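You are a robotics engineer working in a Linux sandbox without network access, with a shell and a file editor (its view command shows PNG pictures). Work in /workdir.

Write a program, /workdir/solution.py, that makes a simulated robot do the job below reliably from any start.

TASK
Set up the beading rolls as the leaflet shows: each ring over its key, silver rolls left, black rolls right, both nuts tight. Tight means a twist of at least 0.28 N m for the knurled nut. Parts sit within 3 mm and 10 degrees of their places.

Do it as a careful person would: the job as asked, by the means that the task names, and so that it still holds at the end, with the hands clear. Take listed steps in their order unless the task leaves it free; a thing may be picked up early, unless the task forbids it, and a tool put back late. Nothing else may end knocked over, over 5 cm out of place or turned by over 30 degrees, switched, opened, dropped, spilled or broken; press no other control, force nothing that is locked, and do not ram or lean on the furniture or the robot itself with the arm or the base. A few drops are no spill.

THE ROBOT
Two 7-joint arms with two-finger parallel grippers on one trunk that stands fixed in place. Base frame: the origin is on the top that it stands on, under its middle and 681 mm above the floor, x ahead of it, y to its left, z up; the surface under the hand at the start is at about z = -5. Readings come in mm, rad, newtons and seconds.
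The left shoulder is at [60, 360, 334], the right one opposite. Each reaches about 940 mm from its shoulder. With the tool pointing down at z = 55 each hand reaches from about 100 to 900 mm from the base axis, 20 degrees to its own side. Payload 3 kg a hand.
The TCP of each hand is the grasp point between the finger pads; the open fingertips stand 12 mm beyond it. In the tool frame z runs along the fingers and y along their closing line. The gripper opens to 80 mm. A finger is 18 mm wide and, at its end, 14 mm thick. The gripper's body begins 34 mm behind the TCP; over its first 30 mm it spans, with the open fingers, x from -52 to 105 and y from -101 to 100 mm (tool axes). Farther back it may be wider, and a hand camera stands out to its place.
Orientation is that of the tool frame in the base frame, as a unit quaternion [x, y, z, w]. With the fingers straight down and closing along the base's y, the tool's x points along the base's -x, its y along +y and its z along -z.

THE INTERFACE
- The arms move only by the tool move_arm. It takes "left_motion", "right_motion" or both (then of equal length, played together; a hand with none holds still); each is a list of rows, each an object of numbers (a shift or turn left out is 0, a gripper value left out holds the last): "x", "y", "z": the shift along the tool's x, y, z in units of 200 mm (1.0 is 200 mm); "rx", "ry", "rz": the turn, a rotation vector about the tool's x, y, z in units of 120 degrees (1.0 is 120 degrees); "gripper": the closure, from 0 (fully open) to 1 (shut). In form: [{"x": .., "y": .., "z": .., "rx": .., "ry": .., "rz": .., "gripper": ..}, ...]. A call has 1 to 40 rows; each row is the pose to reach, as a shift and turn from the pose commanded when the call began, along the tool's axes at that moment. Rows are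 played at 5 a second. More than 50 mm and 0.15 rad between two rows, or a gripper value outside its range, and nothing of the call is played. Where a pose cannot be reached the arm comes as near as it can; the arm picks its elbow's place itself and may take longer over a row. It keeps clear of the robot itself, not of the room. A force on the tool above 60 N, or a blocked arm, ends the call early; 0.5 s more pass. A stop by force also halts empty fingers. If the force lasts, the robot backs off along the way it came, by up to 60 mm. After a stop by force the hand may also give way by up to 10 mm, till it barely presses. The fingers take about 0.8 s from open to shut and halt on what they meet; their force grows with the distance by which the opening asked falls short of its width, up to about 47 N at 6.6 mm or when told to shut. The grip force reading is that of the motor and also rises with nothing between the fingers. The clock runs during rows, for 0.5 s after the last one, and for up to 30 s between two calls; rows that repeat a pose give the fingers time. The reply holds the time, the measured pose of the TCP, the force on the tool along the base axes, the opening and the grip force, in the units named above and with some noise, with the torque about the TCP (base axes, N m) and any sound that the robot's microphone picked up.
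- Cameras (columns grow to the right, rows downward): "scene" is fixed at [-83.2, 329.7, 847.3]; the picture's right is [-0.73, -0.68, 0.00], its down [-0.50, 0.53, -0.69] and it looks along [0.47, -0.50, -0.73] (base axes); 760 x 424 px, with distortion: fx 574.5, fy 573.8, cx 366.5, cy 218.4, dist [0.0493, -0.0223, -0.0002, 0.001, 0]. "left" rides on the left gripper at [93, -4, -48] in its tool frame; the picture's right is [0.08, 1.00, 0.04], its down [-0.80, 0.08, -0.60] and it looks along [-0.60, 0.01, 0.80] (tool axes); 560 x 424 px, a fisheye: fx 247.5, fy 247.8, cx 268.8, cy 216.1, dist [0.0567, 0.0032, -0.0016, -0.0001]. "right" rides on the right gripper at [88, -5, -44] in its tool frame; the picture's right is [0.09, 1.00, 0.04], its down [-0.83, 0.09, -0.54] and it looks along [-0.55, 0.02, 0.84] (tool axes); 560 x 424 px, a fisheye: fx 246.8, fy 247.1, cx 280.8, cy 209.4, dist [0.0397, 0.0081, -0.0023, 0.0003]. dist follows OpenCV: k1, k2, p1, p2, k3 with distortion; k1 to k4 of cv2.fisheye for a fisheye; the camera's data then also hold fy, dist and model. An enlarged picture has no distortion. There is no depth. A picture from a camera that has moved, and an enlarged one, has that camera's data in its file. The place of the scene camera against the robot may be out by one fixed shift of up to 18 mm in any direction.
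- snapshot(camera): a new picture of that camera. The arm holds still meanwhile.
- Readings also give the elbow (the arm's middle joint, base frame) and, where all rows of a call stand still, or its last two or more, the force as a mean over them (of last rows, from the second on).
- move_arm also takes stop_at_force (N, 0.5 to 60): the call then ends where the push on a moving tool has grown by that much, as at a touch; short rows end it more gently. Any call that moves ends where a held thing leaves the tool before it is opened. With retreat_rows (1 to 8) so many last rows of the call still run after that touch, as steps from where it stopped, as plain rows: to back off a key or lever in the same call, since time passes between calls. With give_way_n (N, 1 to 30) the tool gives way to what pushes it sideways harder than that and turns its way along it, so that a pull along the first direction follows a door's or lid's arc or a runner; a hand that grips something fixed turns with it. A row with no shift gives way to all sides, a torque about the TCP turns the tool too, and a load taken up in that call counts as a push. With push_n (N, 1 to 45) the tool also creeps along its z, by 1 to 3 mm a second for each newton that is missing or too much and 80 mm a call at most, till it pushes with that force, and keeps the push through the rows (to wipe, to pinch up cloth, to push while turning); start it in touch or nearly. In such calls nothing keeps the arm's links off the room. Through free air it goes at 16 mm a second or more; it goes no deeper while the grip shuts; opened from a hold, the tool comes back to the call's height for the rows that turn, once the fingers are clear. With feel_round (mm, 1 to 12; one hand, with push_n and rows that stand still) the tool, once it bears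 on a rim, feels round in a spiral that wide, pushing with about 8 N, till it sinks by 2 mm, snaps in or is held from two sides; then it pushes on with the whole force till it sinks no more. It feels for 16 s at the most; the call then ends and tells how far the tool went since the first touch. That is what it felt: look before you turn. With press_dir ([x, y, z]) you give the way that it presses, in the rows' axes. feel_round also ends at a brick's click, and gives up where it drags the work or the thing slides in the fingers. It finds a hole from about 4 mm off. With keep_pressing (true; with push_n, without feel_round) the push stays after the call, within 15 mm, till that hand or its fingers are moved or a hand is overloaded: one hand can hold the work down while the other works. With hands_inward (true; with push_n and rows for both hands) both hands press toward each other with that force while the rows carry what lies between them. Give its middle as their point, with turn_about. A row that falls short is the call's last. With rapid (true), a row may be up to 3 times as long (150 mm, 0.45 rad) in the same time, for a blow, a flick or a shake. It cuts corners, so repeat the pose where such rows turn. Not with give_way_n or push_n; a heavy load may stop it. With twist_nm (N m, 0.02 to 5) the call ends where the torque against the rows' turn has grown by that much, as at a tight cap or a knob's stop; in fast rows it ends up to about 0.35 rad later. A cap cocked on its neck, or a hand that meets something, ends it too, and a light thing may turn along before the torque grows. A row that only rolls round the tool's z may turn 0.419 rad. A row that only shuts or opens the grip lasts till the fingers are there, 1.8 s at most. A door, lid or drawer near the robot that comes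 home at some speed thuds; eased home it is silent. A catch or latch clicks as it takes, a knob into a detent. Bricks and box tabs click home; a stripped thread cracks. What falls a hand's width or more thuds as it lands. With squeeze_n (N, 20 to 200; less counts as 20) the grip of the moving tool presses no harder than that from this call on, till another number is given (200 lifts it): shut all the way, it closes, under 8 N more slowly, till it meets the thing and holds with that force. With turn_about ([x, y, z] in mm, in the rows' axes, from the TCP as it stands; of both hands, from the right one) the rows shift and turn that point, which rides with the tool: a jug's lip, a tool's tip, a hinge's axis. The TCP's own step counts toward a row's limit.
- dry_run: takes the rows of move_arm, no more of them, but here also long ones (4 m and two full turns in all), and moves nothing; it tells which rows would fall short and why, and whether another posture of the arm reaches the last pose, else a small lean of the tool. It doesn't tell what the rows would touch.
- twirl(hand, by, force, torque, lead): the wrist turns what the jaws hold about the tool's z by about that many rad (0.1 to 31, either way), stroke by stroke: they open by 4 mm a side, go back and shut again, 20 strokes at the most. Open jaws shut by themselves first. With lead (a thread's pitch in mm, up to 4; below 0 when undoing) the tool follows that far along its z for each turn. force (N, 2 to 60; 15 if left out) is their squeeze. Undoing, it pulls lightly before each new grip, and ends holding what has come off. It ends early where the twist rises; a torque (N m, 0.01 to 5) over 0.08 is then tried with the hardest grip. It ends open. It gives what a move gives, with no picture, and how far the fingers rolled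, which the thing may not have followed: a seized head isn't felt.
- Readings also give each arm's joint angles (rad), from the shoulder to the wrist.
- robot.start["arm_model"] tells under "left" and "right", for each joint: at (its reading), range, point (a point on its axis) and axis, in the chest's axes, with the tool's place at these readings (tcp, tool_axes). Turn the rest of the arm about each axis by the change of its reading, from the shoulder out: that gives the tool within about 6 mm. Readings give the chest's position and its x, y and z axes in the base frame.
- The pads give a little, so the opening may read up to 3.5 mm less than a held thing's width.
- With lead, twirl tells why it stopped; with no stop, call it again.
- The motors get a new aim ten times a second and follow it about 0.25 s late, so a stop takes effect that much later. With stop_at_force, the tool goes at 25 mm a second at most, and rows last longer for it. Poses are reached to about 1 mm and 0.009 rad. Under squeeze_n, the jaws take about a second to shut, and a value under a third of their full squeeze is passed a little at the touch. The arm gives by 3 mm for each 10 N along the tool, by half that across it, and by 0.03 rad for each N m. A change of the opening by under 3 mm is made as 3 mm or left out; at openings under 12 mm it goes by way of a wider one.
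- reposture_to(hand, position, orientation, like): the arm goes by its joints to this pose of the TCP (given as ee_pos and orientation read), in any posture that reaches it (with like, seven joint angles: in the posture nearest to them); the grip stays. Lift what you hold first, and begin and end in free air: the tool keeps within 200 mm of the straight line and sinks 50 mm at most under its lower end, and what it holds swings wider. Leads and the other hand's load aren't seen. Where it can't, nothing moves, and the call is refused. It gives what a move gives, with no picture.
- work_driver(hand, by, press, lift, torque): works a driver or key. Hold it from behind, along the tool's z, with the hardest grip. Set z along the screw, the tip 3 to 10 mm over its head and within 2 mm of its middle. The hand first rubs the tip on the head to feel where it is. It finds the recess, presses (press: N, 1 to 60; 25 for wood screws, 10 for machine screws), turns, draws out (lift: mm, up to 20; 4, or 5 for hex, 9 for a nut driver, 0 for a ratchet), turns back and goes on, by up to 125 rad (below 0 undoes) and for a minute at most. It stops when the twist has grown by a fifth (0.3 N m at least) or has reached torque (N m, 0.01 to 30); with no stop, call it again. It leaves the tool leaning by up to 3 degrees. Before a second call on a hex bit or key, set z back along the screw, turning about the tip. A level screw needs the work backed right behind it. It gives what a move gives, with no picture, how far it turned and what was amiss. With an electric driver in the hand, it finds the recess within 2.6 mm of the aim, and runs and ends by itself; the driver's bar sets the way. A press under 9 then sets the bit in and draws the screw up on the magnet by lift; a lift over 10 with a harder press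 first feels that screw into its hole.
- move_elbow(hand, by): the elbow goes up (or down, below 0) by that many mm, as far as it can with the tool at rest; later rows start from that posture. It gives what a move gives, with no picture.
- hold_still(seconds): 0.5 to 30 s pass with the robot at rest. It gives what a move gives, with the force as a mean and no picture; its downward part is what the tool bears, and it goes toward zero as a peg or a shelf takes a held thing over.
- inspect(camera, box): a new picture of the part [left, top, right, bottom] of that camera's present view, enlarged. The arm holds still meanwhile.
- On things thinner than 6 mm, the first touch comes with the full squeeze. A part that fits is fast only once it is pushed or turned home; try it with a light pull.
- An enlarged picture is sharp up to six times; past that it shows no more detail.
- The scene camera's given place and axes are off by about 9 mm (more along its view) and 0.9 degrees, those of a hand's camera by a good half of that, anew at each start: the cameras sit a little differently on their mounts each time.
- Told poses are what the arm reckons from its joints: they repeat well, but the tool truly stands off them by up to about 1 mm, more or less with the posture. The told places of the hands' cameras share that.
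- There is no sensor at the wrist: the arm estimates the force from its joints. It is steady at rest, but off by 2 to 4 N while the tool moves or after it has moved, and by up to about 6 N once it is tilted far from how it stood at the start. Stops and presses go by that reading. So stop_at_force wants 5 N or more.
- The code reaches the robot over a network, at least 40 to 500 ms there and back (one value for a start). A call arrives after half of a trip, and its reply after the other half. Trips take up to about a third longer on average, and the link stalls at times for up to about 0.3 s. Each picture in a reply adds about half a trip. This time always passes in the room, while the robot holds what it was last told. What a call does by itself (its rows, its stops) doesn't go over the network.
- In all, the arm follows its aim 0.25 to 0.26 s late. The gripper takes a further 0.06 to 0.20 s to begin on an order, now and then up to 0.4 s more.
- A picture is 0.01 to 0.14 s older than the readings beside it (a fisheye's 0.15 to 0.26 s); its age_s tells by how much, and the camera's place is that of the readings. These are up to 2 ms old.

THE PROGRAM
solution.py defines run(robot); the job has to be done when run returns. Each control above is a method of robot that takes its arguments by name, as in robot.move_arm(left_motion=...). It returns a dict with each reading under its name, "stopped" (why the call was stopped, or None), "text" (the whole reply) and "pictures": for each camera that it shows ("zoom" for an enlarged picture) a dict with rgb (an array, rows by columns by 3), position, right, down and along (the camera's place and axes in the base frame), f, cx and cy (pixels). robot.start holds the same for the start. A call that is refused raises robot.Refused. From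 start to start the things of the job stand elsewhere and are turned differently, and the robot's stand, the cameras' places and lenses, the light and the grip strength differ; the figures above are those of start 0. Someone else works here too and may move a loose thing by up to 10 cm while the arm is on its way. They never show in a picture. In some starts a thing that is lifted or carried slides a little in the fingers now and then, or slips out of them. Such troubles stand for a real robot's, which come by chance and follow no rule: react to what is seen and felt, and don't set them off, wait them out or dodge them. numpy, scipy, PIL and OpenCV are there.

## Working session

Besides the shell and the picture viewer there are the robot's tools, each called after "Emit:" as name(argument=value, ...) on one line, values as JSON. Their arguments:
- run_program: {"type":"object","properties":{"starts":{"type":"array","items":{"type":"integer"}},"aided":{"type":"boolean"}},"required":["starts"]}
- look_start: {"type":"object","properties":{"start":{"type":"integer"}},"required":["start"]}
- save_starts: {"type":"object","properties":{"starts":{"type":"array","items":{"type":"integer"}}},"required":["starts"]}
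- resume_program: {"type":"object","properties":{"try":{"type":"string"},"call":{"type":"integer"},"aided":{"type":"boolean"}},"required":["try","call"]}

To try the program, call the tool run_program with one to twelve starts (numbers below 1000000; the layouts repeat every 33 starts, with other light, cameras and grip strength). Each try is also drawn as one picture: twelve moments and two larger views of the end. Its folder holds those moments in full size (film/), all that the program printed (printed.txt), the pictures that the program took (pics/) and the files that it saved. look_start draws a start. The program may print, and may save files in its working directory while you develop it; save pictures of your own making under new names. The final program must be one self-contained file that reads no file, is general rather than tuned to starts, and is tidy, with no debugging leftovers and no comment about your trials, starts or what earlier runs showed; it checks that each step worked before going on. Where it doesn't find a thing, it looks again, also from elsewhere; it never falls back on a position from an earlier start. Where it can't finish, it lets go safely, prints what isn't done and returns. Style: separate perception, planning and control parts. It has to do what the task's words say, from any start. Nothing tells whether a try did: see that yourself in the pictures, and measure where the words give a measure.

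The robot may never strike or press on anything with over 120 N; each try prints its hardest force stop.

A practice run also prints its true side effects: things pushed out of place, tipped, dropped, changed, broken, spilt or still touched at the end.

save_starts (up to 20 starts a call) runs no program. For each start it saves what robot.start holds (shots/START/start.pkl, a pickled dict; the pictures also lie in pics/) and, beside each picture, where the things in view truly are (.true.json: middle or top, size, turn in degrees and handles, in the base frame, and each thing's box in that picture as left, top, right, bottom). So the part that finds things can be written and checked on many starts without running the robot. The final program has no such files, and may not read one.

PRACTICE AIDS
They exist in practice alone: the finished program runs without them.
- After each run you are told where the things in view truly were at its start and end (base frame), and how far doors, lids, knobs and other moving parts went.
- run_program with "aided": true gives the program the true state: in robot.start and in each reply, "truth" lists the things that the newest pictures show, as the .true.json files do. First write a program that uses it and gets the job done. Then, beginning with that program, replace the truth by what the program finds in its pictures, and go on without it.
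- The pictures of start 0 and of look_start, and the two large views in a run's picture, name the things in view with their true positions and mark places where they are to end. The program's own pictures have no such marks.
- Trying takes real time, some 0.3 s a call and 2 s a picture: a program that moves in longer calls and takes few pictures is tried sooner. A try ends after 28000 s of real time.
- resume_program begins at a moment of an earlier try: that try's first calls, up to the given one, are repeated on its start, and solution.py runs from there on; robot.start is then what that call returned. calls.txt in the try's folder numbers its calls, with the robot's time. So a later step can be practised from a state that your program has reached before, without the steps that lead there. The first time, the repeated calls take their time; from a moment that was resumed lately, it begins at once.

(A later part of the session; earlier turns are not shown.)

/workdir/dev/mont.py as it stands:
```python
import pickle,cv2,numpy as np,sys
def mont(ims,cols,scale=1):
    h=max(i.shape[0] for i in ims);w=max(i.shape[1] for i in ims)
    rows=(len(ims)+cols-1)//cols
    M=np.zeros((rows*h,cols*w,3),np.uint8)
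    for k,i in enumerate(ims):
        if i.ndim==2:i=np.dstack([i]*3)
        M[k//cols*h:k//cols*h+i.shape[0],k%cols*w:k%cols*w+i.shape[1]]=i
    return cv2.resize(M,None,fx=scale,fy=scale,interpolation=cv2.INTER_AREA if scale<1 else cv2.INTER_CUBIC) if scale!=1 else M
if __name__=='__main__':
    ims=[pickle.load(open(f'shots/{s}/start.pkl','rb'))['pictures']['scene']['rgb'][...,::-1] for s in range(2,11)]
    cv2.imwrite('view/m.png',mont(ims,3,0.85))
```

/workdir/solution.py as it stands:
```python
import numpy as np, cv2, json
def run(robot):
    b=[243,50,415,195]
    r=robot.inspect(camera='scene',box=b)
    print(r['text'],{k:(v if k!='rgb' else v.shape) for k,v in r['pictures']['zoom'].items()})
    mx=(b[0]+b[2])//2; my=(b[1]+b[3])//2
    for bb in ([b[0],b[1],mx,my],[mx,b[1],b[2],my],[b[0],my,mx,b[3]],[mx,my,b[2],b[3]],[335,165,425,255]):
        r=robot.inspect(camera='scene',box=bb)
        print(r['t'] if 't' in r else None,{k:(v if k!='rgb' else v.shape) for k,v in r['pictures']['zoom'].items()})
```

View /workdir/view/m.png

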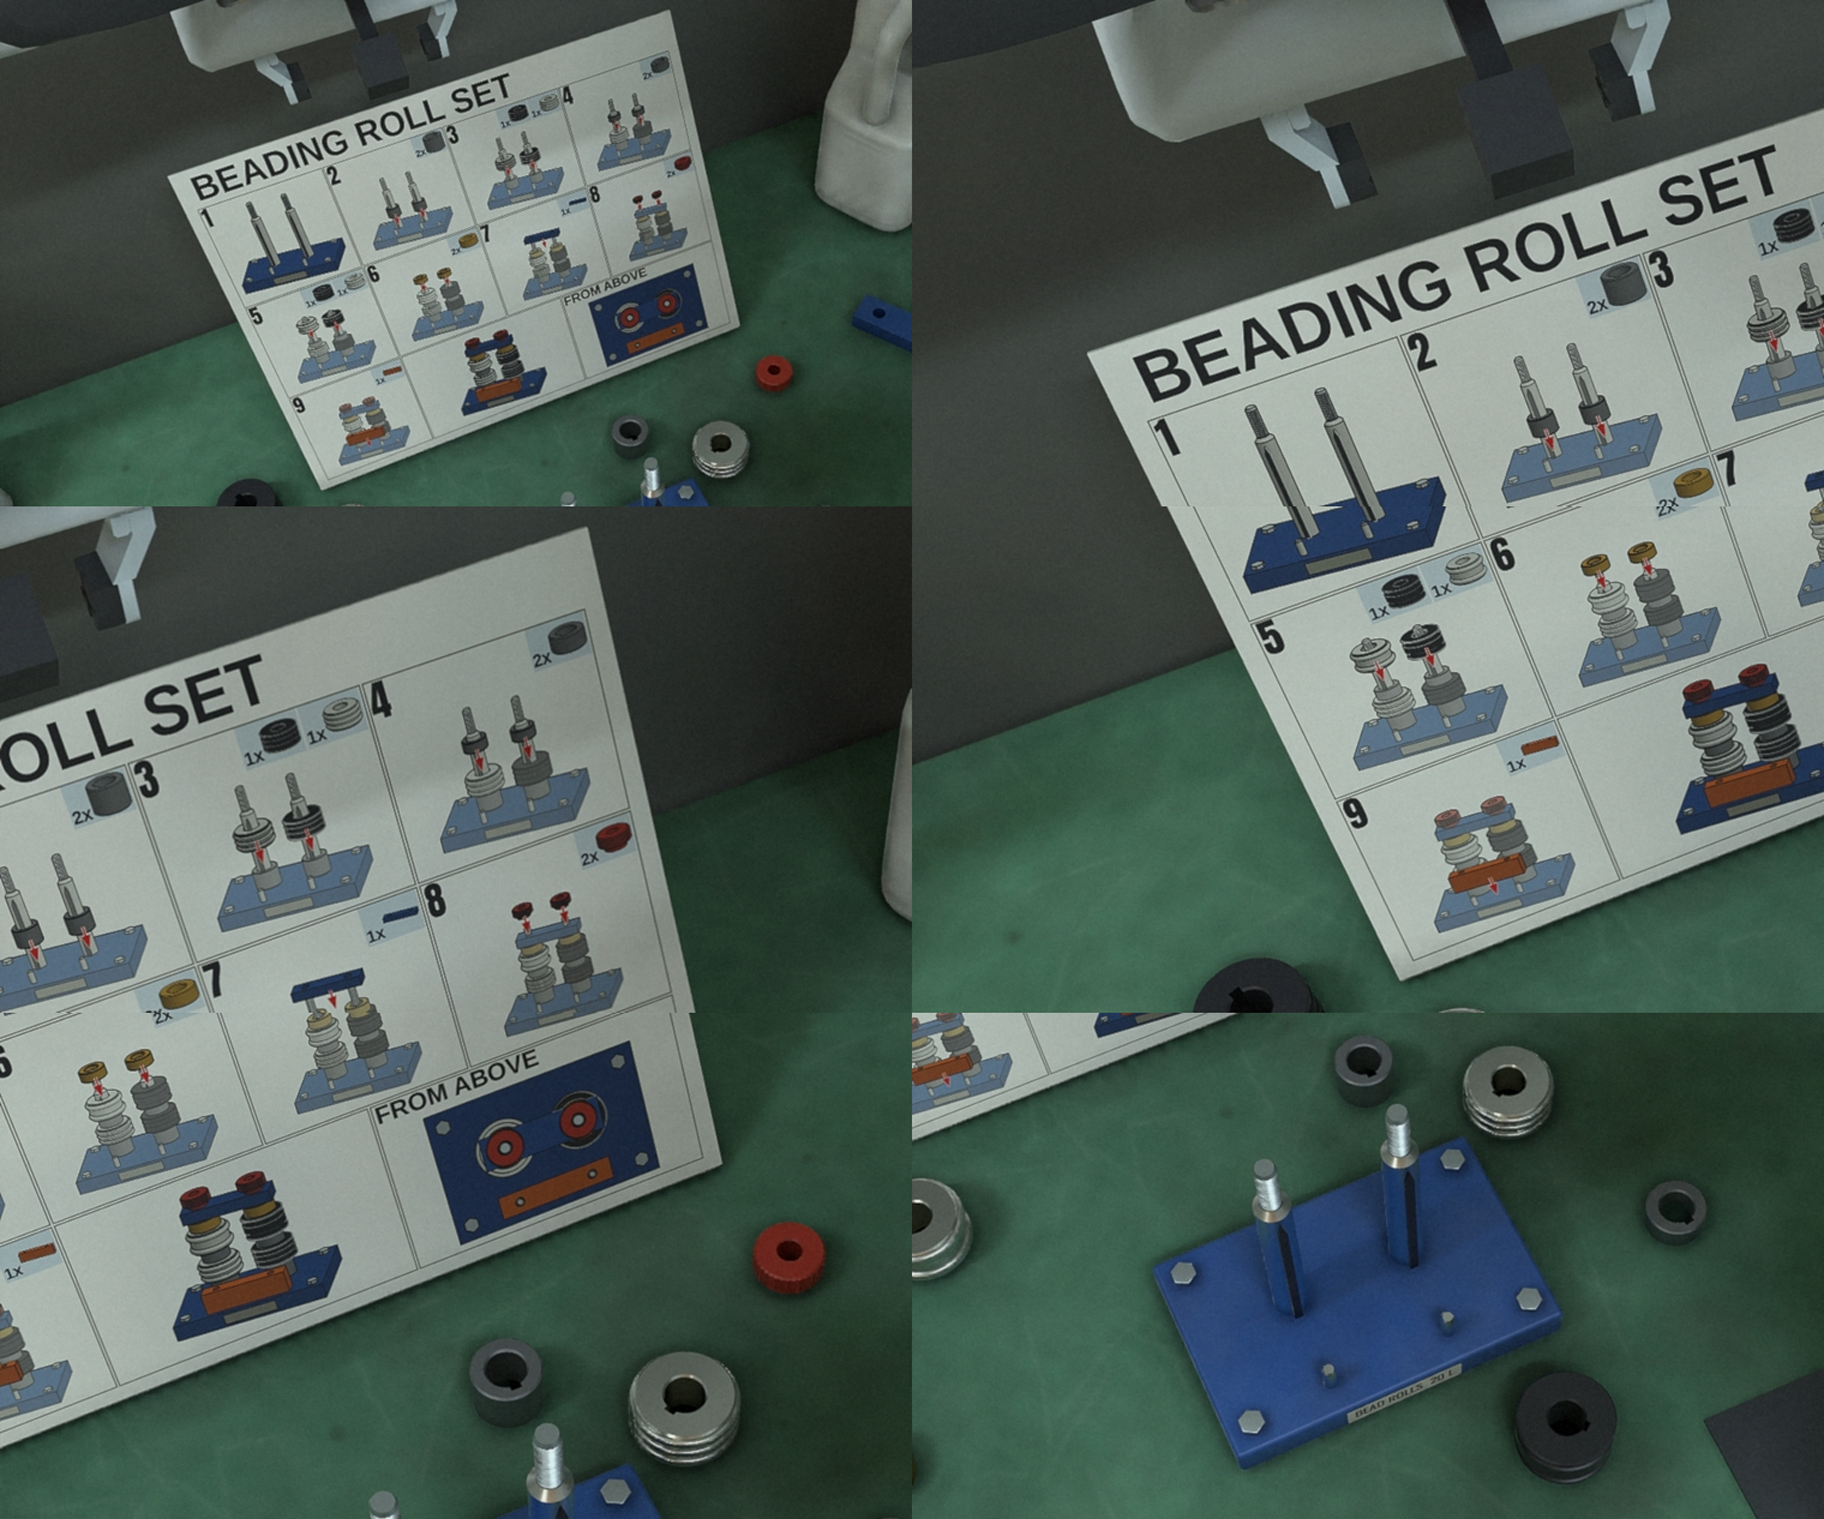

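View /workdir/runs/005_start2/film.png

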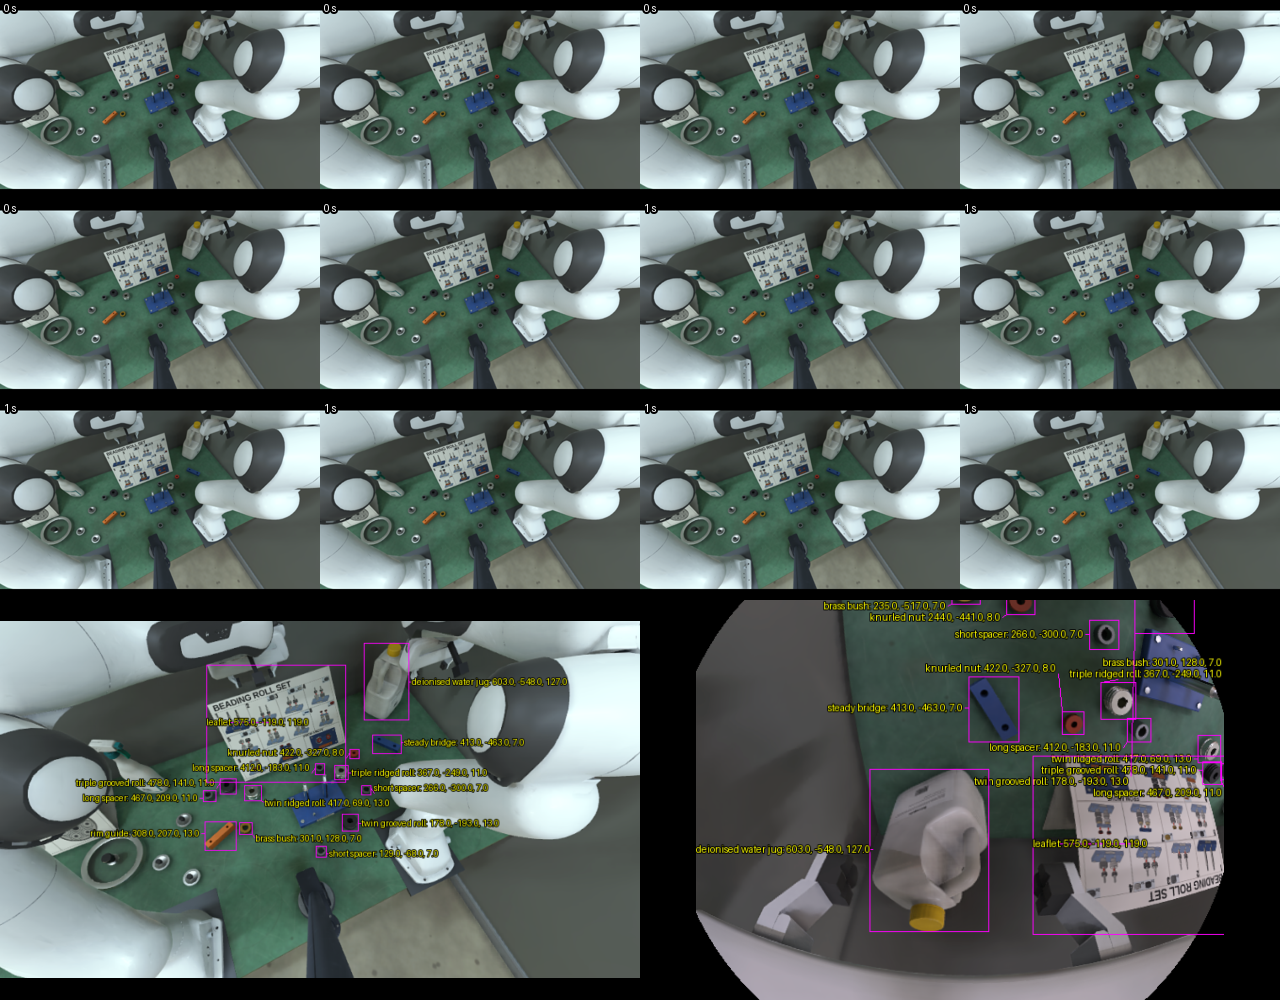

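```bash
cd /workdir; cat > dev/lay.py <<'E'
import json,pickle,numpy as np,cv2,sys
sys.path.insert(0,'/workdir/dev')
from mont import mont
def truth(s):
    T={}
    for c in ['scene','left','right']:
        for t in json.load(open(f'/workdir/shots/{s}/pics/000_{c}.true.json'))['things']:
            T[(t['name'],tuple(t['centre']))]=t
    return list(T.values())
def project(p,P):
    R=np.array([p['right'],p['down'],p['along']]);c=(P-p['position'])@R.T
    x=c[...,0]/c[...,2];y=c[...,1]/c[...,2]
    k=p['dist'];r2=x*x+y*y;g=1+k[0]*r2+k[1]*r2*r2
    return np.stack([p['f']*x*g+p['cx'],p['fy']*y*g+p['cy']],-1)
if __name__=='__main__':
  for part,(a,b) in enumerate([(0,16),(16,33)]):
    ims=[]
    for s in range(a,b):
        p=pickle.load(open(f'/workdir/shots/{s}/start.pkl','rb'))['pictures']['scene']
        res=3.2
        X,Y=np.meshgrid(np.arange(850,-100,-res),np.arange(620,-920,-res),indexing='ij')
        uv=project(p,np.stack([X,Y,X*0+5],-1)).astype(np.float32)
        im=cv2.remap(p['rgb'][...,::-1].copy(),uv[...,0],uv[...,1],cv2.INTER_LINEAR)
        px=lambda x,y:(int((620-y)/res),int((850-x)/res))
        for t in truth(s):
            x,y,_=t['centre'];a_=np.radians(t['yaw']);l,w,_=t['size']
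            if abs(l-w)<3: cv2.circle(im,px(x,y),int(l/2/res),(0,255,255) if 'cup' not in t['name'] else (255,0,255),1)
            else:
                q=[px(x+i*l/2*np.cos(a_)-j*w/2*np.sin(a_),y+i*l/2*np.sin(a_)+j*w/2*np.cos(a_)) for i,j in((1,1),(1,-1),(-1,-1),(-1,1))]
                cv2.polylines(im,[np.array(q)],True,(255,0,255) if t['size'][2]>50 else (0,255,255),1)
        for y in(360,-360):cv2.circle(im,px(60,y),4,(0,0,255),-1)
        cv2.putText(im,str(s),(3,16),0,.6,(0,0,255),2)
        ims.append(im)
    cv2.imwrite(f'/workdir/view/lay{part}.png',mont(ims,4))
E
python3 dev/lay.py
```

```text
(no output)
```

View /workdir/view/lay0.png

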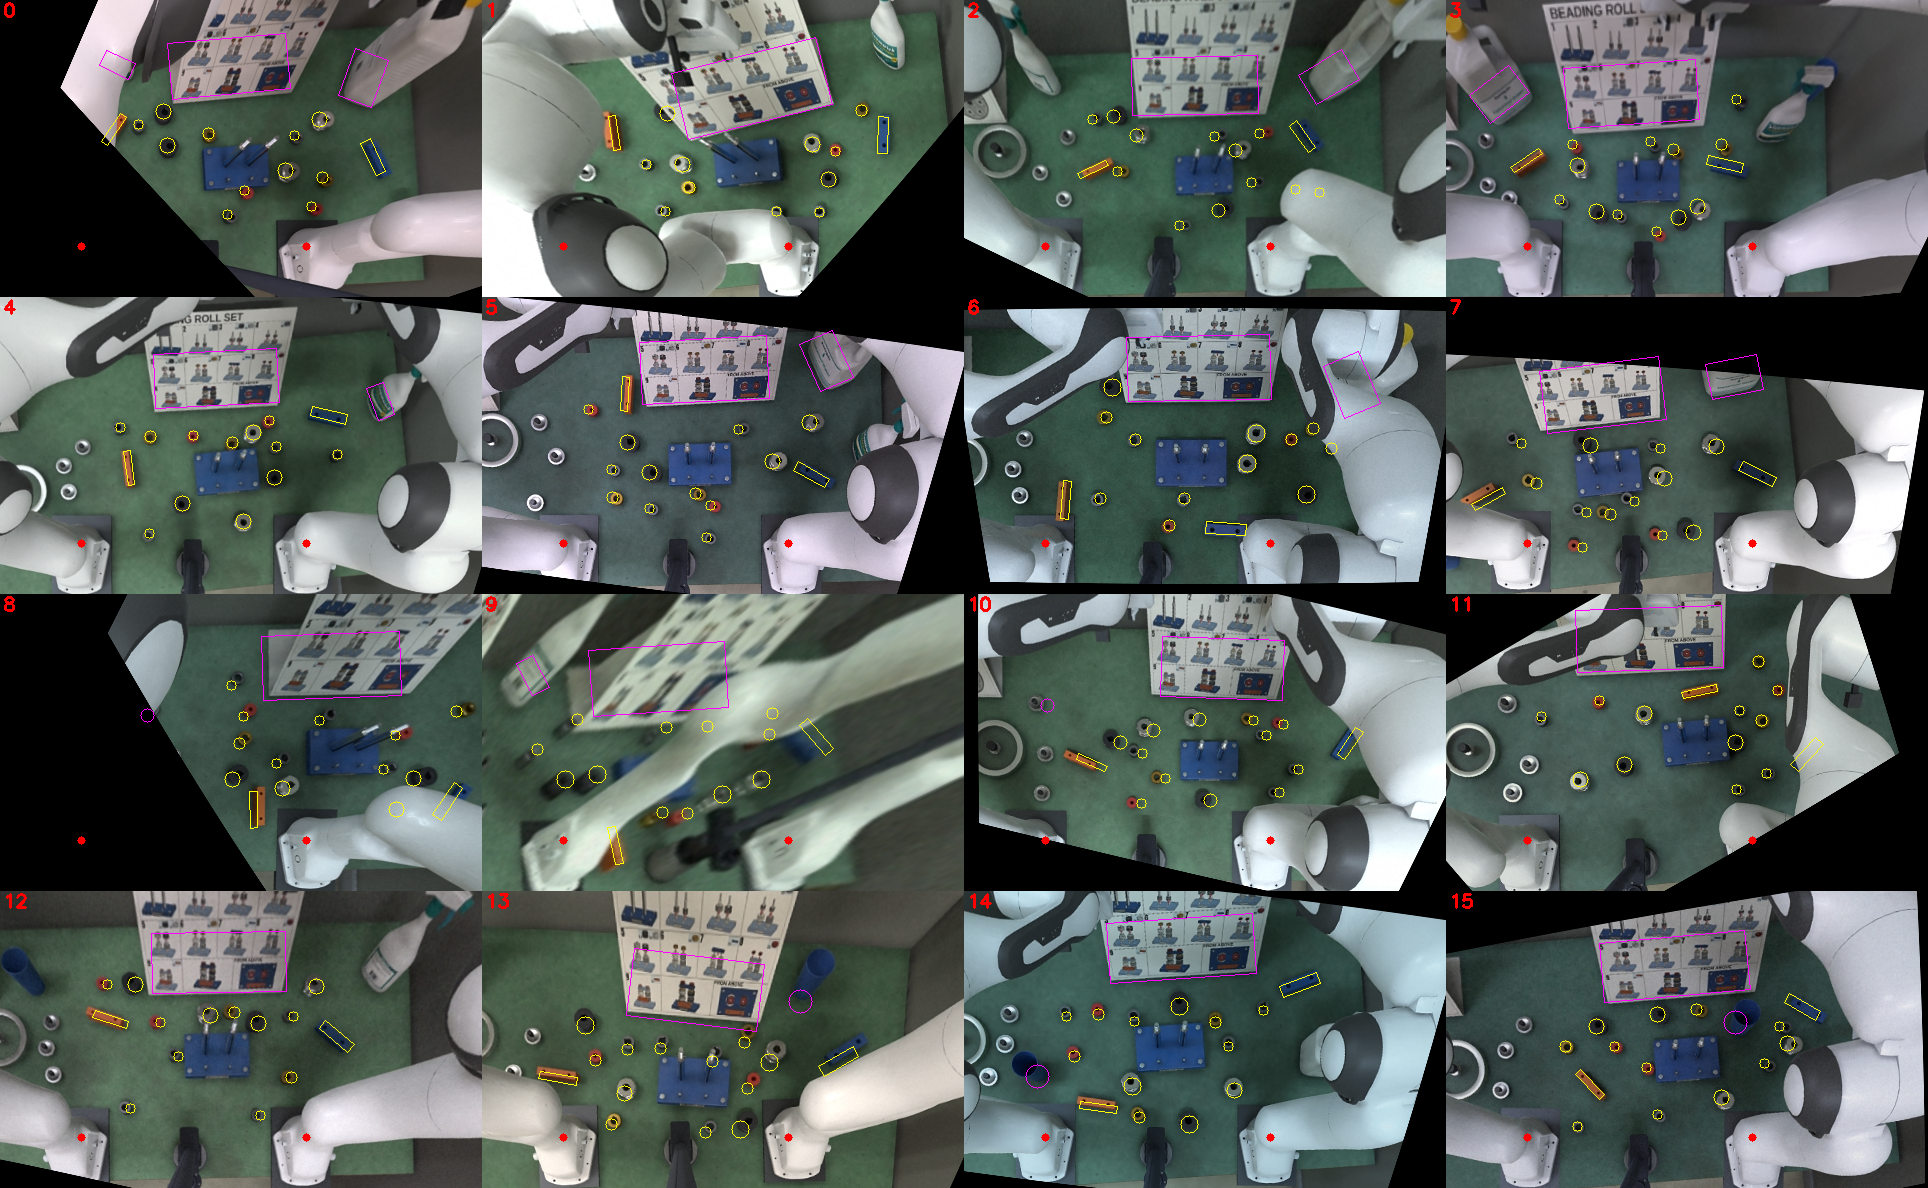

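View /workdir/view/lay1.png

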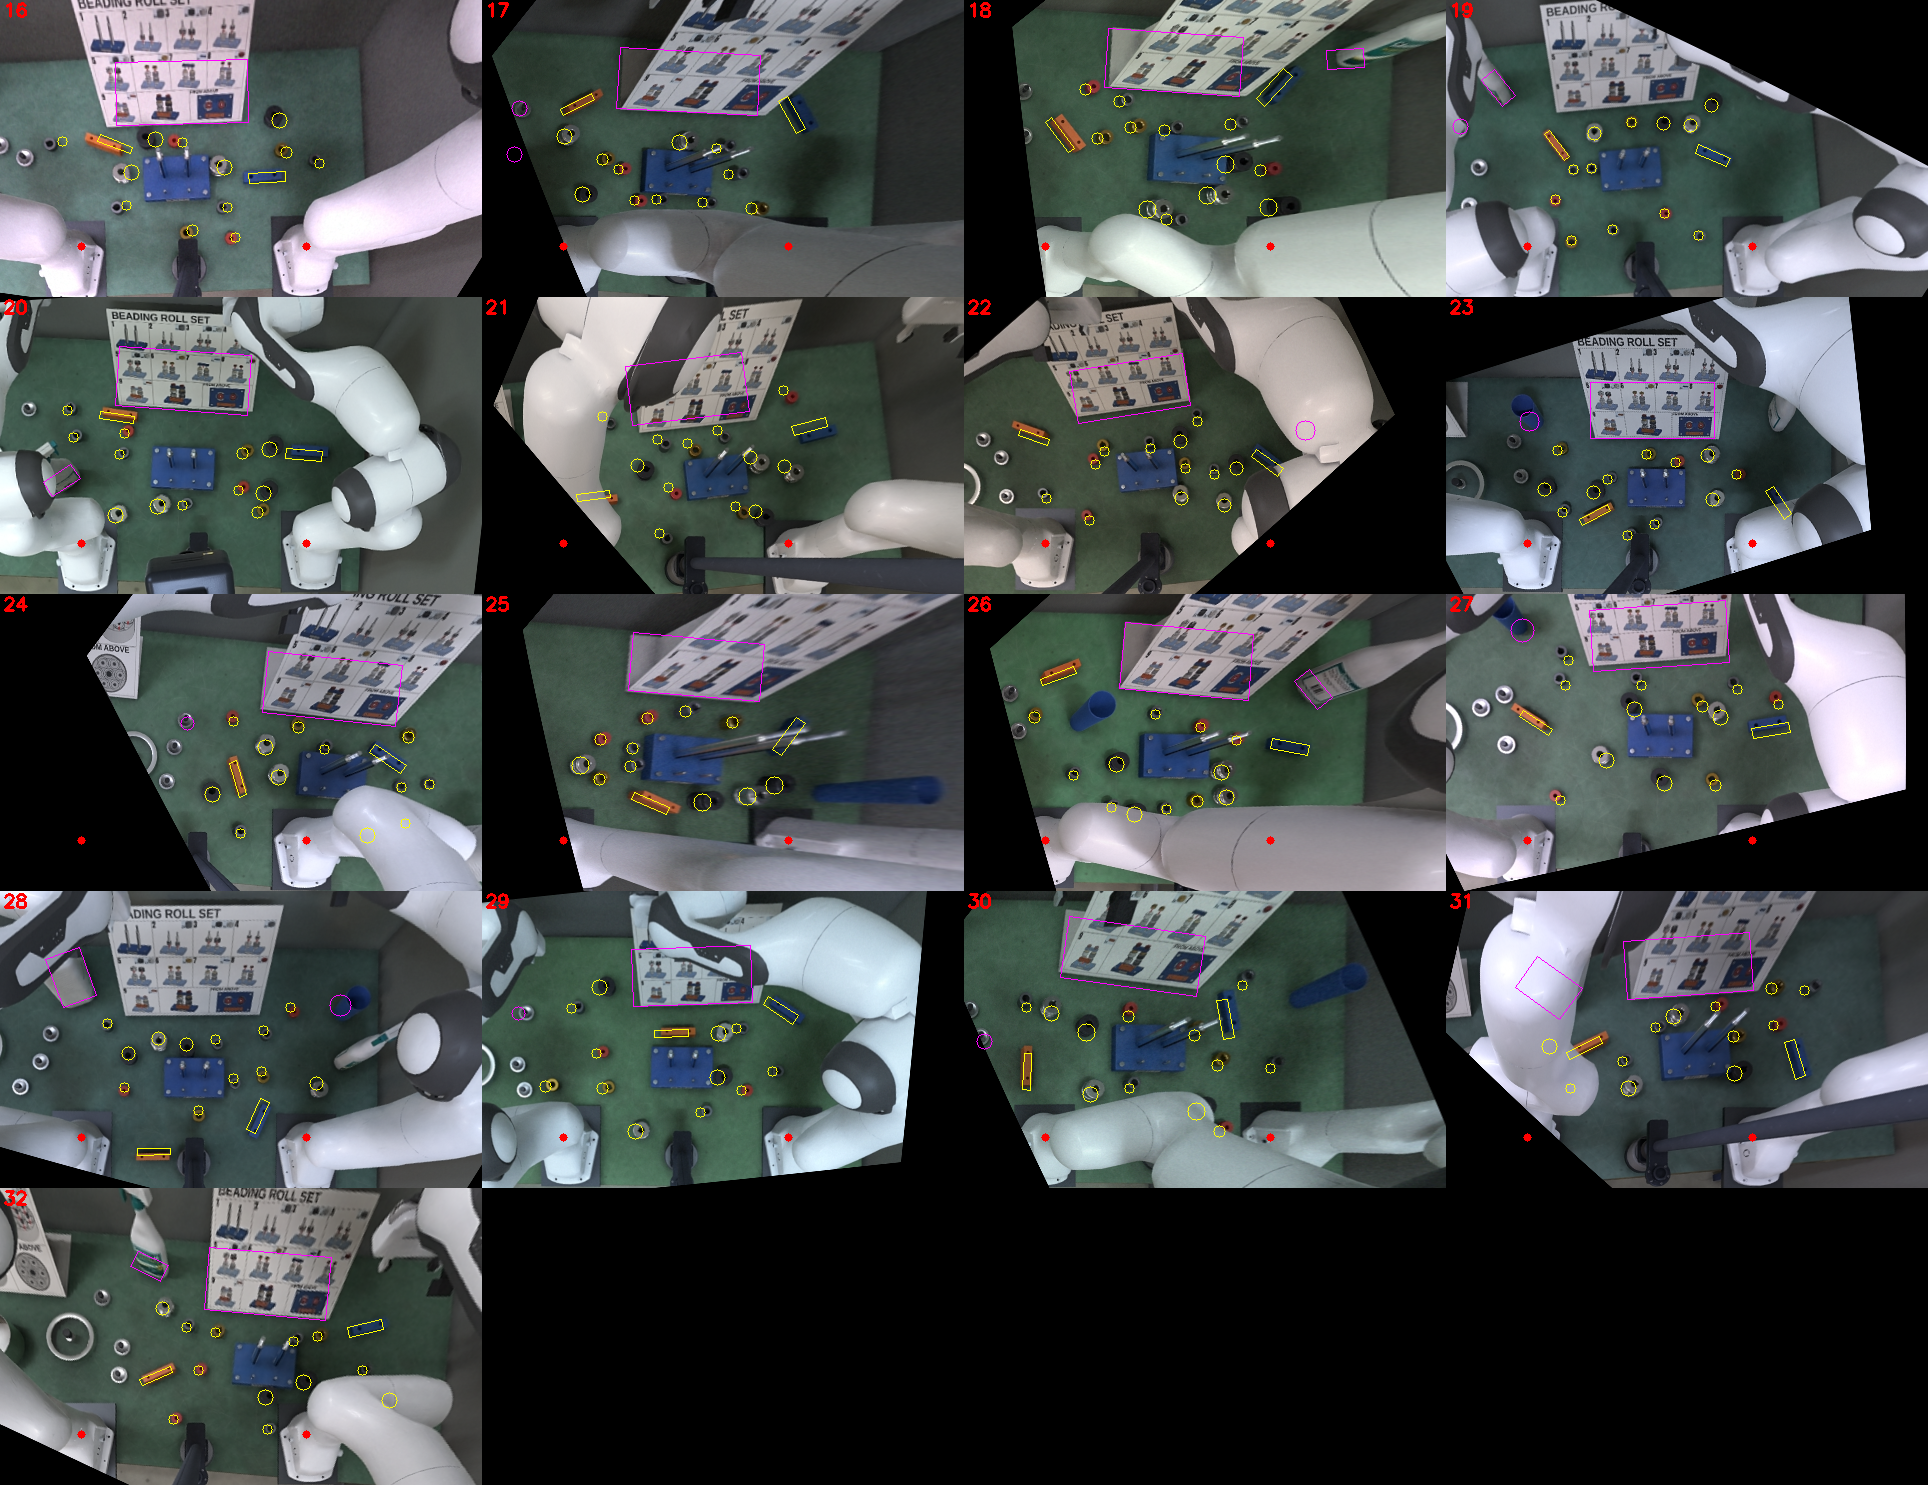

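```bash
cd /workdir; cat > dev/base.py <<'E'
import numpy as np, cv2, json, time, pickle, os
from scipy.spatial.transform import Rotation as Rot
DOWN=np.diag([-1.,1,-1])
def rz(a): return Rot.from_euler('z',a).as_matrix()
def ry(a): return Rot.from_euler('y',a).as_matrix()
def rx(a): return Rot.from_euler('x',a).as_matrix()
def tool(yaw,tilt=0,roll=0): return rz(np.radians(yaw))@DOWN@ry(np.radians(tilt))@rx(np.radians(roll))
class Bot:
    def __init__(s,robot):
        s.r=robot;s.last=robot.start;s.cmd={h:s.pose(h) for h in('left','right')};s.n=0
    def pose(s,h): return np.array(s.last[h+'_ee_pos']),Rot.from_quat(s.last[h+'_orientation']).as_matrix()
    def rows(s,h,p,R,step=40,g=None):
        p0,R0=s.cmd[h];p=np.array(p,float)
        v=Rot.from_matrix(R0.T@R).as_rotvec();d=R0.T@(p-p0)
        n=int(max(1,np.ceil(np.linalg.norm(d)/step),np.ceil(np.linalg.norm(v)/.14)))
        rows=[dict(zip(['x','y','z','rx','ry','rz'],map(float,np.r_[d/200,v/np.radians(120)]*k/n))) for k in range(1,n+1)]
        if g is not None:
            for r in rows:r['gripper']=g
        return rows
    def go(s,h,p,R=None,step=40,g=None,**kw):
        if R is None:R=s.cmd[h][1]
        t=time.time()
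        r=s.r.move_arm(**{h+'_motion':s.rows(h,p,R,step,g)},**kw);s.last=r
        s.cmd[h]=(np.array(p,float),R)
        if r['stopped'] or kw: s.cmd[h]=s.pose(h)
        s.say(h,f'go {np.round(p,1)} {time.time()-t:.1f}s err {np.round(s.pose(h)[0]-p,1)} {np.round(Rot.from_matrix(s.pose(h)[1]@R.T).as_rotvec(),3)}')
        return r
    def say(s,h,m=''):
        r=s.last
        print(m,'t',r['t'],r[h+'_ee_pos'],'q',r[h+'_joint angles'],'F',r[h+'_ft_force'],'w',r[h+'_gripper_width'],r['stopped'],list(r['pictures']))
    def keep(s,p,name=None):
        s.n+=1
        pickle.dump(dict(p,state={k:v for k,v in s.last.items() if k not in('pictures','text')}),open(f'pic{s.n:03d}_{name}.pkl','wb'));return p
    def snap(s,h): return s.keep(s.r.snapshot(camera=h)['pictures'][h],h)
    def zoom(s,h,box): return s.keep(s.r.inspect(camera=h,box=[int(b) for b in box])['pictures']['zoom'],h+'z')
E
cat dev/base.py > solution.py; cat >> solution.py <<'E'
def run(robot):
    print(os.getcwd(),os.listdir('.'),os.path.exists('/workdir/dev'),os.cpu_count())
    b=Bot(robot)
    r=b.go('left',[350,100,340]);print(r['text'])
    b.go('right',[350,-250,330],tool(90,-30))
    t=time.time();b.snap('right');print('snap',time.time()-t)
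    t=time.time();b.zoom('right',[150,100,420,330]);print('zoom',time.time()-t)
    b.go('left',[350,100,340],tool(90))
    b.zoom('right',[150,100,420,330])
    b.go('left',[350,100,340],tool(-90),g=.5)
    b.zoom('right',[150,100,420,330])
    b.snap('left')
    b.go('left',[400,400,340],tool(0))
    b.go('right',[400,-150,330],tool(0))
    b.go('right',[400,-150,330],tool(0))
    b.go('right',[150,-100,330],tool(60))
    t=time.time();r=robot.dry_run(right_motion=b.rows('right',[0,0,330],tool(60)));print(r['text'],r.keys(),time.time()-t)
    r=robot.dry_run(right_motion=b.rows('right',[150,-250,30],tool(60)));print(r['text'])
    b.go('right',[400,-150,330],tool(0))
    t=time.time()
    r=robot.reposture_to(hand='right',position=[400,-150,330],orientation=[0,1,0,0],like=[-0.4,-0.4,0.9,2.6,0.5,1.0,0.2]);print(r['text'],time.time()-t)
    b.last=r;b.cmd['right']=b.pose('right')
    b.go('right',[400,-150,300],tool(0))
    b.go('right',[400,-150,330],tool(0),step=2)
    b.go('right',[400,-400,330],tool(0))
    b.go('right',[400,-150,330],tool(0))
E
```

```text
(no output)
```

Emit:
run_program(starts=[2])

```text
start 2: the program ran to its end; ended at 35 s after 21 calls; force stops 0; side effects: none; picture: runs/006_start2/film.png
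truly, at the start (base frame, mm): long spacer middle [412.0, -183.0, 11.0], turned -89.0 degrees; triple ridged roll middle [367.0, -249.0, 11.0], turned -152.0 degrees; short spacer middle [266.0, -300.0, 7.0], turned -80.0 degrees; twin ridged roll middle [417.0, 69.0, 13.0], turned -130.0 degrees; brass bush middle [301.0, 128.0, 7.0], turned 128.0 degrees; long spacer middle [467.0, 209.0, 11.0], turned 119.0 degrees; triple grooved roll middle [478.0, 141.0, 11.0], turned 113.0 degrees; short spacer middle [129.0, -68.0, 7.0], turned -30.0 degrees; twin grooved roll middle [178.0, -193.0, 13.0], turned -50.0 degrees; brass bush middle [235.0, -517.0, 7.0], turned -130.0 degrees; steady bridge middle [413.0, -463.0, 7.0], turned -144.0 degrees; rim guide middle [308.0, 207.0, 13.0], turned -65.0 degrees; knurled nut middle [244.0, -441.0, 8.0], turned -149.0 degrees; knurled nut middle [422.0, -327.0, 8.0], turned 41.0 degrees; leaflet middle [575.0, -119.0, 119.0], turned -89.0 degrees; deionised water jug middle [603.0, -548.0, 127.0], turned 121.0 degrees
truly, at the end (base frame, mm): long spacer middle [412.0, -183.0, 11.0], turned -89.0 degrees; triple ridged roll middle [367.0, -249.0, 11.0], turned -152.0 degrees; short spacer middle [266.0, -300.0, 7.0], turned -80.0 degrees; twin ridged roll middle [417.0, 69.0, 13.0], turned -130.0 degrees; brass bush middle [301.0, 128.0, 7.0], turned 128.0 degrees; long spacer middle [467.0, 209.0, 11.0], turned 119.0 degrees; triple grooved roll middle [478.0, 141.0, 11.0], turned 113.0 degrees; short spacer middle [129.0, -68.0, 7.0], turned -30.0 degrees; twin grooved roll middle [178.0, -193.0, 13.0], turned -50.0 degrees; brass bush middle [235.0, -517.0, 7.0], turned -130.0 degrees; steady bridge middle [413.0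, -463.0, 7.0], turned -144.0 degrees; rim guide middle [308.0, 207.0, 13.0], turned -65.0 degrees; knurled nut middle [244.0, -441.0, 8.0], turned -149.0 degrees; knurled nut middle [422.0, -327.0, 8.0], turned 41.0 degrees; leaflet middle [575.0, -119.0, 119.0], turned -89.0 degrees; spray bottle middle [586.0, 374.0, 126.0], turned 61.0 degrees
 -150  330] 0.5s err [-0.5  0.1  0.2] [ 0.002 -0.002  0.002] t 20.6 [399.5, -149.9, 330.2] q [-0.101, -0.552, 0.604, 2.527, 0.34, 1.105, 0.271] F [-1.2, -1.4, 0.9] w 79.9 None []
go [ 150 -100  330] 1.2s err [-1.  -0.2 -0.1] [-0.001  0.002  0.004] t 23.0 [149.0, -100.2, 329.9] q [0.593, -1.077, 0.557, 2.812, 0.494, 1.365, -0.279] F [1.6, -0.6, 1.4] w 79.9 None []
right hand would fall short: row 4, 5 (row 4: the arm would meet the robot's body; short by 27.0 mm and 0.0 rad; no clear posture reaches the last pose from here) dict_keys(['stopped', 'text', 'right hand would fall short', 'pictures']) 0.142625093460083
right hand would fall short: row 4, 5, 6, 7, 8, 9 (row 4: joint 2, 4 at its end (1 is at the shoulder); short by 38.0 mm and 0.0 rad; no clear posture reaches the last pose from here)
go [ 400 -150  330] 0.9s err [-0.1  0.  -0.3] [-0.004  0.002  0.004] t 25.4 [399.9, -150.0, 329.7] q [-0.098, -0.546, 0.6, 2.524, 0.332, 1.108, 0.276] F [0.5, -0.9, 2.8] w 79.9 None []
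t: 26.4
left_ee_pos: [400.2, 399.6, 339.9]
left_orientation: [0.0, 1.0, 0.002, 0.0]
left_ft_force: [0.3, 1.0, 0.2]
left_wrist_torque: [-0.21, 0.03, -0.08]
left_gripper_width: 40.0
left_finger_force: 0.0
left_joint angles: [0.11, -0.674, -0.204, 2.663, -0.141, 1.145, 0.009]
left_elbow: [-71.2, 391.1, 631.1]
right_ee_pos: [399.6, -150.0, 330.2]
right_orientation: [-0.003, 1.0, -0.002, 0.0]
right_ft_force: [0.5, -1.8, 1.9]
right_wrist_torque: [0.24, 0.2, -0.08]
right_gripper_width: 79.9
right_finger_force: 0.0
right_joint angles: [-0.204, -0.59, 0.693, 2.519, 0.401, 1.133, 0.216]
right_elbow: [-49.9, -283.1, 631.8]
chest position: [0.0, 0.2, 334.0]
chest axes: [[1.0, 0.0, 0.0], [0.0, 1.0, 0.0], [0.0, 0.0, 1.0]]
head pan, tilt: [-0.415, 1.119] 0.6046297550201416
go [ 400 -150  300] 0.4s err [ 0.4  0.4 -0.5] [ 0.006 -0.002 -0.004] t 27.2 [400.4, -149.6, 299.5] q [-0.204, -0.55, 0.723, 2.573, 0.417, 1.035, 0.223] F [0.1, -0.5, 1.9] w 79.9 None []
go [ 400 -150  330] 1.3s err [ 0.3  0.2 -0.3] [ 0.006 -0.004 -0.004] t 30.8 [400.3, -149.8, 329.7] q [-0.213, -0.595, 0.7, 2.522, 0.415, 1.127, 0.215] F [0.5, -1.5, -0.1] w 79.9 None []
go [ 400 -400  330] 1.0s err [-1.3 -0.5 -1.8] [ 0.006 -0.004 -0.004] t 32.9 [398.7, -400.5, 328.2] q [-0.403, -0.677, 0.26, 2.691, 0.188, 1.117, -0.278] F [1.6, 0.5, 1.9] w 79.9 None []
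go [ 400 -150  330] 0.7s err [ 0.6  0.4 -0.1] [ 0.002 -0.004 -0.004] t 34.9 [400.6, -149.6, 329.9] q [-0.213, -0.593, 0.7, 2.52, 0.41, 1.127, 0.218] F [0.0, -0.7, 0.9] w 79.9 None []
```

```bash
cd /workdir; ls runs/006_start2 runs/006_start2/pics | tr '\n' ' '; head -c 3200 runs/006_start2/printed.txt; cat > dev/show.py <<'E'
import sys,glob,cv2;sys.path.insert(0,'/workdir/dev')
from mont import mont
fs=[]
for a in sys.argv[3:]: fs+=sorted(glob.glob(a))
ims=[]
for f in fs:
    im=cv2.imread(f);cv2.putText(im,f.split('/')[-1],(3,14),0,.5,(0,255,255),1);ims.append(im)
cv2.imwrite('/workdir/view/m.png',mont(ims,int(sys.argv[1]),float(sys.argv[2])))
E
python3 dev/show.py 3 0.8 'runs/006_start2/pics/00[1-9]*.png' 'runs/006_start2/pics/01*.png'
```

```text
runs/006_start2: calls.txt film film.png pic001_right.pkl pic002_rightz.pkl pic003_rightz.pkl pic004_rightz.pkl pic005_left.pkl pics printed.txt solution.py  runs/006_start2/pics: 000_left.json 000_left.png 000_right.json 000_right.png 000_scene.json 000_scene.png 004_right.json 004_right.png 005_zoom.json 005_zoom.png 007_zoom.json 007_zoom.png 010_zoom.json 010_zoom.png 011_left.json 011_left.png /workdir/runs/006_start2 ['.link', 'solution.py', 'printed.txt', 'pics'] True 2
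go [350 100 340] 0.8s err [0.1 0.1 0.2] [-0.002  0.     0.   ] t 2.2 [350.1, 100.1, 340.2] q [0.616, -0.497, 0.106, 2.545, 0.058, 1.091, 0.682] F [0.8, 0.1, -0.3] w 79.9 None []
t: 2.2
left_ee_pos: [350.1, 100.1, 340.2]
left_orientation: [0.0, 1.0, -0.001, 0.0]
left_ft_force: [0.8, 0.1, -0.3]
left_wrist_torque: [0.08, 0.03, -0.05]
left_gripper_width: 79.9
left_finger_force: 0.0
left_joint angles: [0.616, -0.497, 0.106, 2.545, 0.058, 1.091, 0.682]
left_elbow: [-9.1, 398.0, 650.8]
right_ee_pos: [392.9, -523.0, 328.6]
right_orientation: [-0.001, 1.0, 0.0, 0.0]
right_ft_force: [0.0, -0.6, 0.0]
right_wrist_torque: [0.0, -0.01, -0.01]
right_gripper_width: 79.9
right_finger_force: 0.0
right_joint angles: [-0.452, -0.546, -0.002, 2.616, -0.002, 1.073, -0.456]
right_elbow: [-25.0, -319.0, 647.0]
left joints allow a turn about the tool's z of: [5.236, -2.094]
chest position: [-0.1, 0.2, 334.0]
chest axes: [[1.0, 0.0001, 0.0], [-0.0001, 1.0, 0.0], [0.0, 0.0, 1.0]]
head pan, tilt: [-0.415, 1.119]
go [ 350 -250  330] 1.1s err [-0.4  0.6 -0.2] [-0.001  0.003  0.004] t 5.1 [349.6, -249.4, 329.8] q [0.337, -0.855, -0.225, 2.866, 0.398, 1.061, -1.58] F [-0.7, 1.3, 1.2] w 79.9 None []
snap 0.953101396560669
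zoom 0.9111735820770264
go [350 100 340] 1.1s err [ 0.  -0.3  0.3] [ 0.001 -0.001  0.003] t 8.3 [350.0, 99.7, 340.3] q [0.202, -0.557, 0.482, 2.536, 0.272, 1.127, 2.075] F [-1.2, 0.8, 0.6] w 79.9 None []
go [350 100 340] 1.9s err [-0.1 -0.3  0.3] [-0.003 -0.    -0.006] t 13.6 [349.9, 99.7, 340.3] q [0.777, -0.496, -0.042, 2.546, -0.021, 1.089, -0.827] F [0.1, 1.3, 0.5] w 40.0 None []
go [400 400 340] 1.3s err [0.1 0.5 0.2] [0.    0.    0.004] t 16.8 [400.1, 400.5, 340.2] q [0.108, -0.672, -0.206, 2.663, -0.14, 1.145, 0.01] F [0.2, 0.2, -0.1] w 40.0 None []
go [ 400 -150  330] 1.2s err [-0.4  0.1  0.2] [ 0.    -0.002 -0.002] t 19.8 [399.6, -149.9, 330.2] q [-0.103, -0.552, 0.606, 2.525, 0.339, 1.108, 0.276] F [-1.1, -1.4, 0.8] w 79.9 None []
go [ 400 -150  330] 0.5s err [-0.5  0.1  0.2] [ 0.002 -0.002  0.002] t 20.6 [399.5, -149.9, 330.2] q [-0.101, -0.552, 0.604, 2.527, 0.34, 1.105, 0.271] F [-1.2, -1.4, 0.9] w 79.9 None []
go [ 150 -100  330] 1.2s err [-1.  -0.2 -0.1] [-0.001  0.002  0.004] t 23.0 [149.0, -100.2, 329.9] q [0.593, -1.077, 0.557, 2.812, 0.494, 1.365, -0.279] F [1.6, -0.6, 1.4] w 79.9 None []
right hand would fall short: row 4, 5 (row 4: the arm would meet the robot's body; short by 27.0 mm and 0.0 rad; no clear posture reaches the last pose from here) dict_keys(['stopped', 'text', 'right hand would fall short', 'pictures']) 0.142625093460083
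right hand would fall short: row 4, 5, 6, 7, 8, 9 (row 4: joint 2, 4 at its end (1 is at the shoulder); short by 38.0 mm and 0.0 rad; no clear posture reaches the last pose from here)
go [ 400 -150  330] 0.9s err [-0.1  0.  -0.3] [-0.004  0.002  0.004] t 25.4 [399.9, -150.0, 329.7] q [-0.098, -0.546, 0.6, 2.524, 0.332, 1.108, 0.276] F [0.5, -0.9, 2.8] w 79.9 None []
t: 26.4
left_ee_pos: [400.2, 399.6, 339.9]
left_orientation: [0.0, 1.0, 0.002, 0.0]
left_ft_force: [0.3, 1.0, 0.2]
left_wrist_torque: [-0.21, 0.03, -0.08]
left_gr
```

View /workdir/view/m.png

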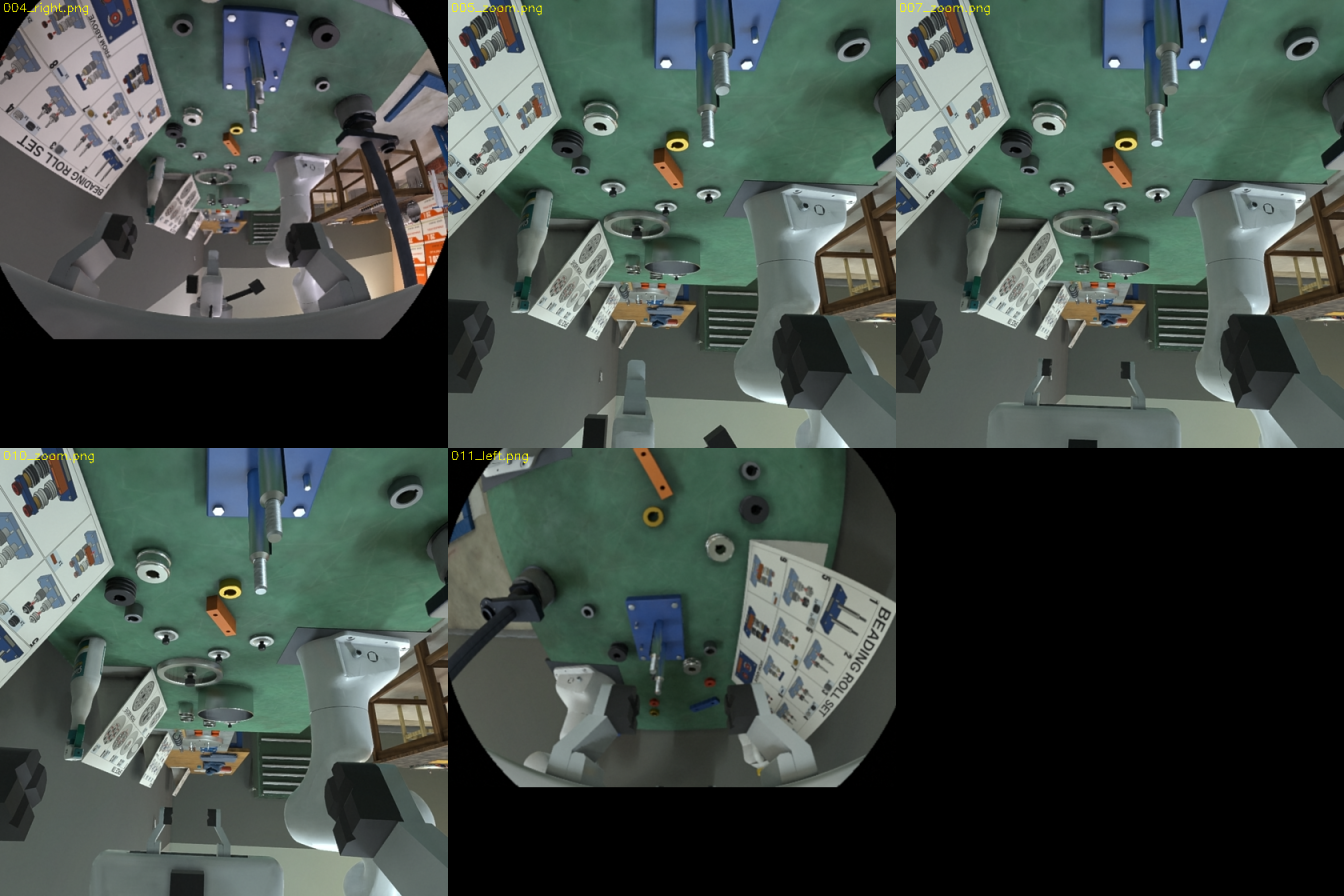

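```bash
cd /workdir; cat >> dev/base.py <<'E'
def project(p,P):
    R=np.array([p['right'],p['down'],p['along']]);c=(np.asarray(P,float)-p['position'])@R.T
    if p.get('model')=='fisheye':
        r=np.hypot(c[...,0],c[...,1])+1e-12;th=np.arctan2(r,c[...,2]);k=p['dist'];t2=th*th
        g=th*(1+t2*(k[0]+t2*(k[1]+t2*(k[2]+t2*k[3]))))/r
    else: g=1/c[...,2]
    return np.stack([p['f']*c[...,0]*g+p['cx'],p.get('fy',p['f'])*c[...,1]*g+p['cy']],-1)
def camnow(b,h):
    p=b.r.start['pictures'][h];p0=np.array(b.r.start[h+'_ee_pos']);R0=Rot.from_quat(b.r.start[h+'_orientation']).as_matrix()
    p1,R1=b.pose(h);D=R1@R0.T
    return dict(p,position=p1+D@(p['position']-p0),right=D@p['right'],down=D@p['down'],along=D@p['along'])
def zoomat(b,h,P,half):
    c=camnow(b,h);u,v=project(c,P);r=half/np.linalg.norm(np.array(P)-c['position'])*c['f']
    z=b.zoom(h,[max(0,u-r),max(0,v-r),min(560,u+r),min(424,v+r)]);print('zoom',u,v,r,{k:v for k,v in z.items() if k!='rgb'},z['rgb'].shape);return z
E
cat dev/base.py > solution.py; cat >> solution.py <<'E'
def run(robot):
    b=Bot(robot)
    b.go('left',[400,100,380])
    b.go('right',[400,-150,420],tool(90,-55))
    print(camnow(b,'right')['position'])
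    z=camnow(b,'right')['position'][2]-50
    b.go('left',[400,130,z])
    zoomat(b,'right',[400,130,z+50],120)
    b.go('left',[400,130,z],tool(90),g=.5)
    zoomat(b,'right',[400,130,z+50],120)
    b.go('left',[400,30,z+50],tool(90),g=.5)
    zoomat(b,'right',[400,30,z+70],60)
    b.go('left',[400,30,z+50],tool(40),g=0)
    zoomat(b,'right',[400,30,z+70],60)
    b.go('left',[400,400,380],tool(0))
    b.go('right',[290,-230,260],tool(90,0))
    zoomat(b,'right',[290,-160,70],120)
    b.go('right',[250,-150,230],tool(0,0))
    zoomat(b,'right',[290,-160,70],110)
    b.go('right',[300,-150,300],tool(160,-30))
    zoomat(b,'right',[0,0,100],200)
    b.go('right',[400,-400,380],tool(0))
    b.go('left',[200,100,330],tool(-100,-15))
    b.snap('left')
E
```

```text
(no output)
```

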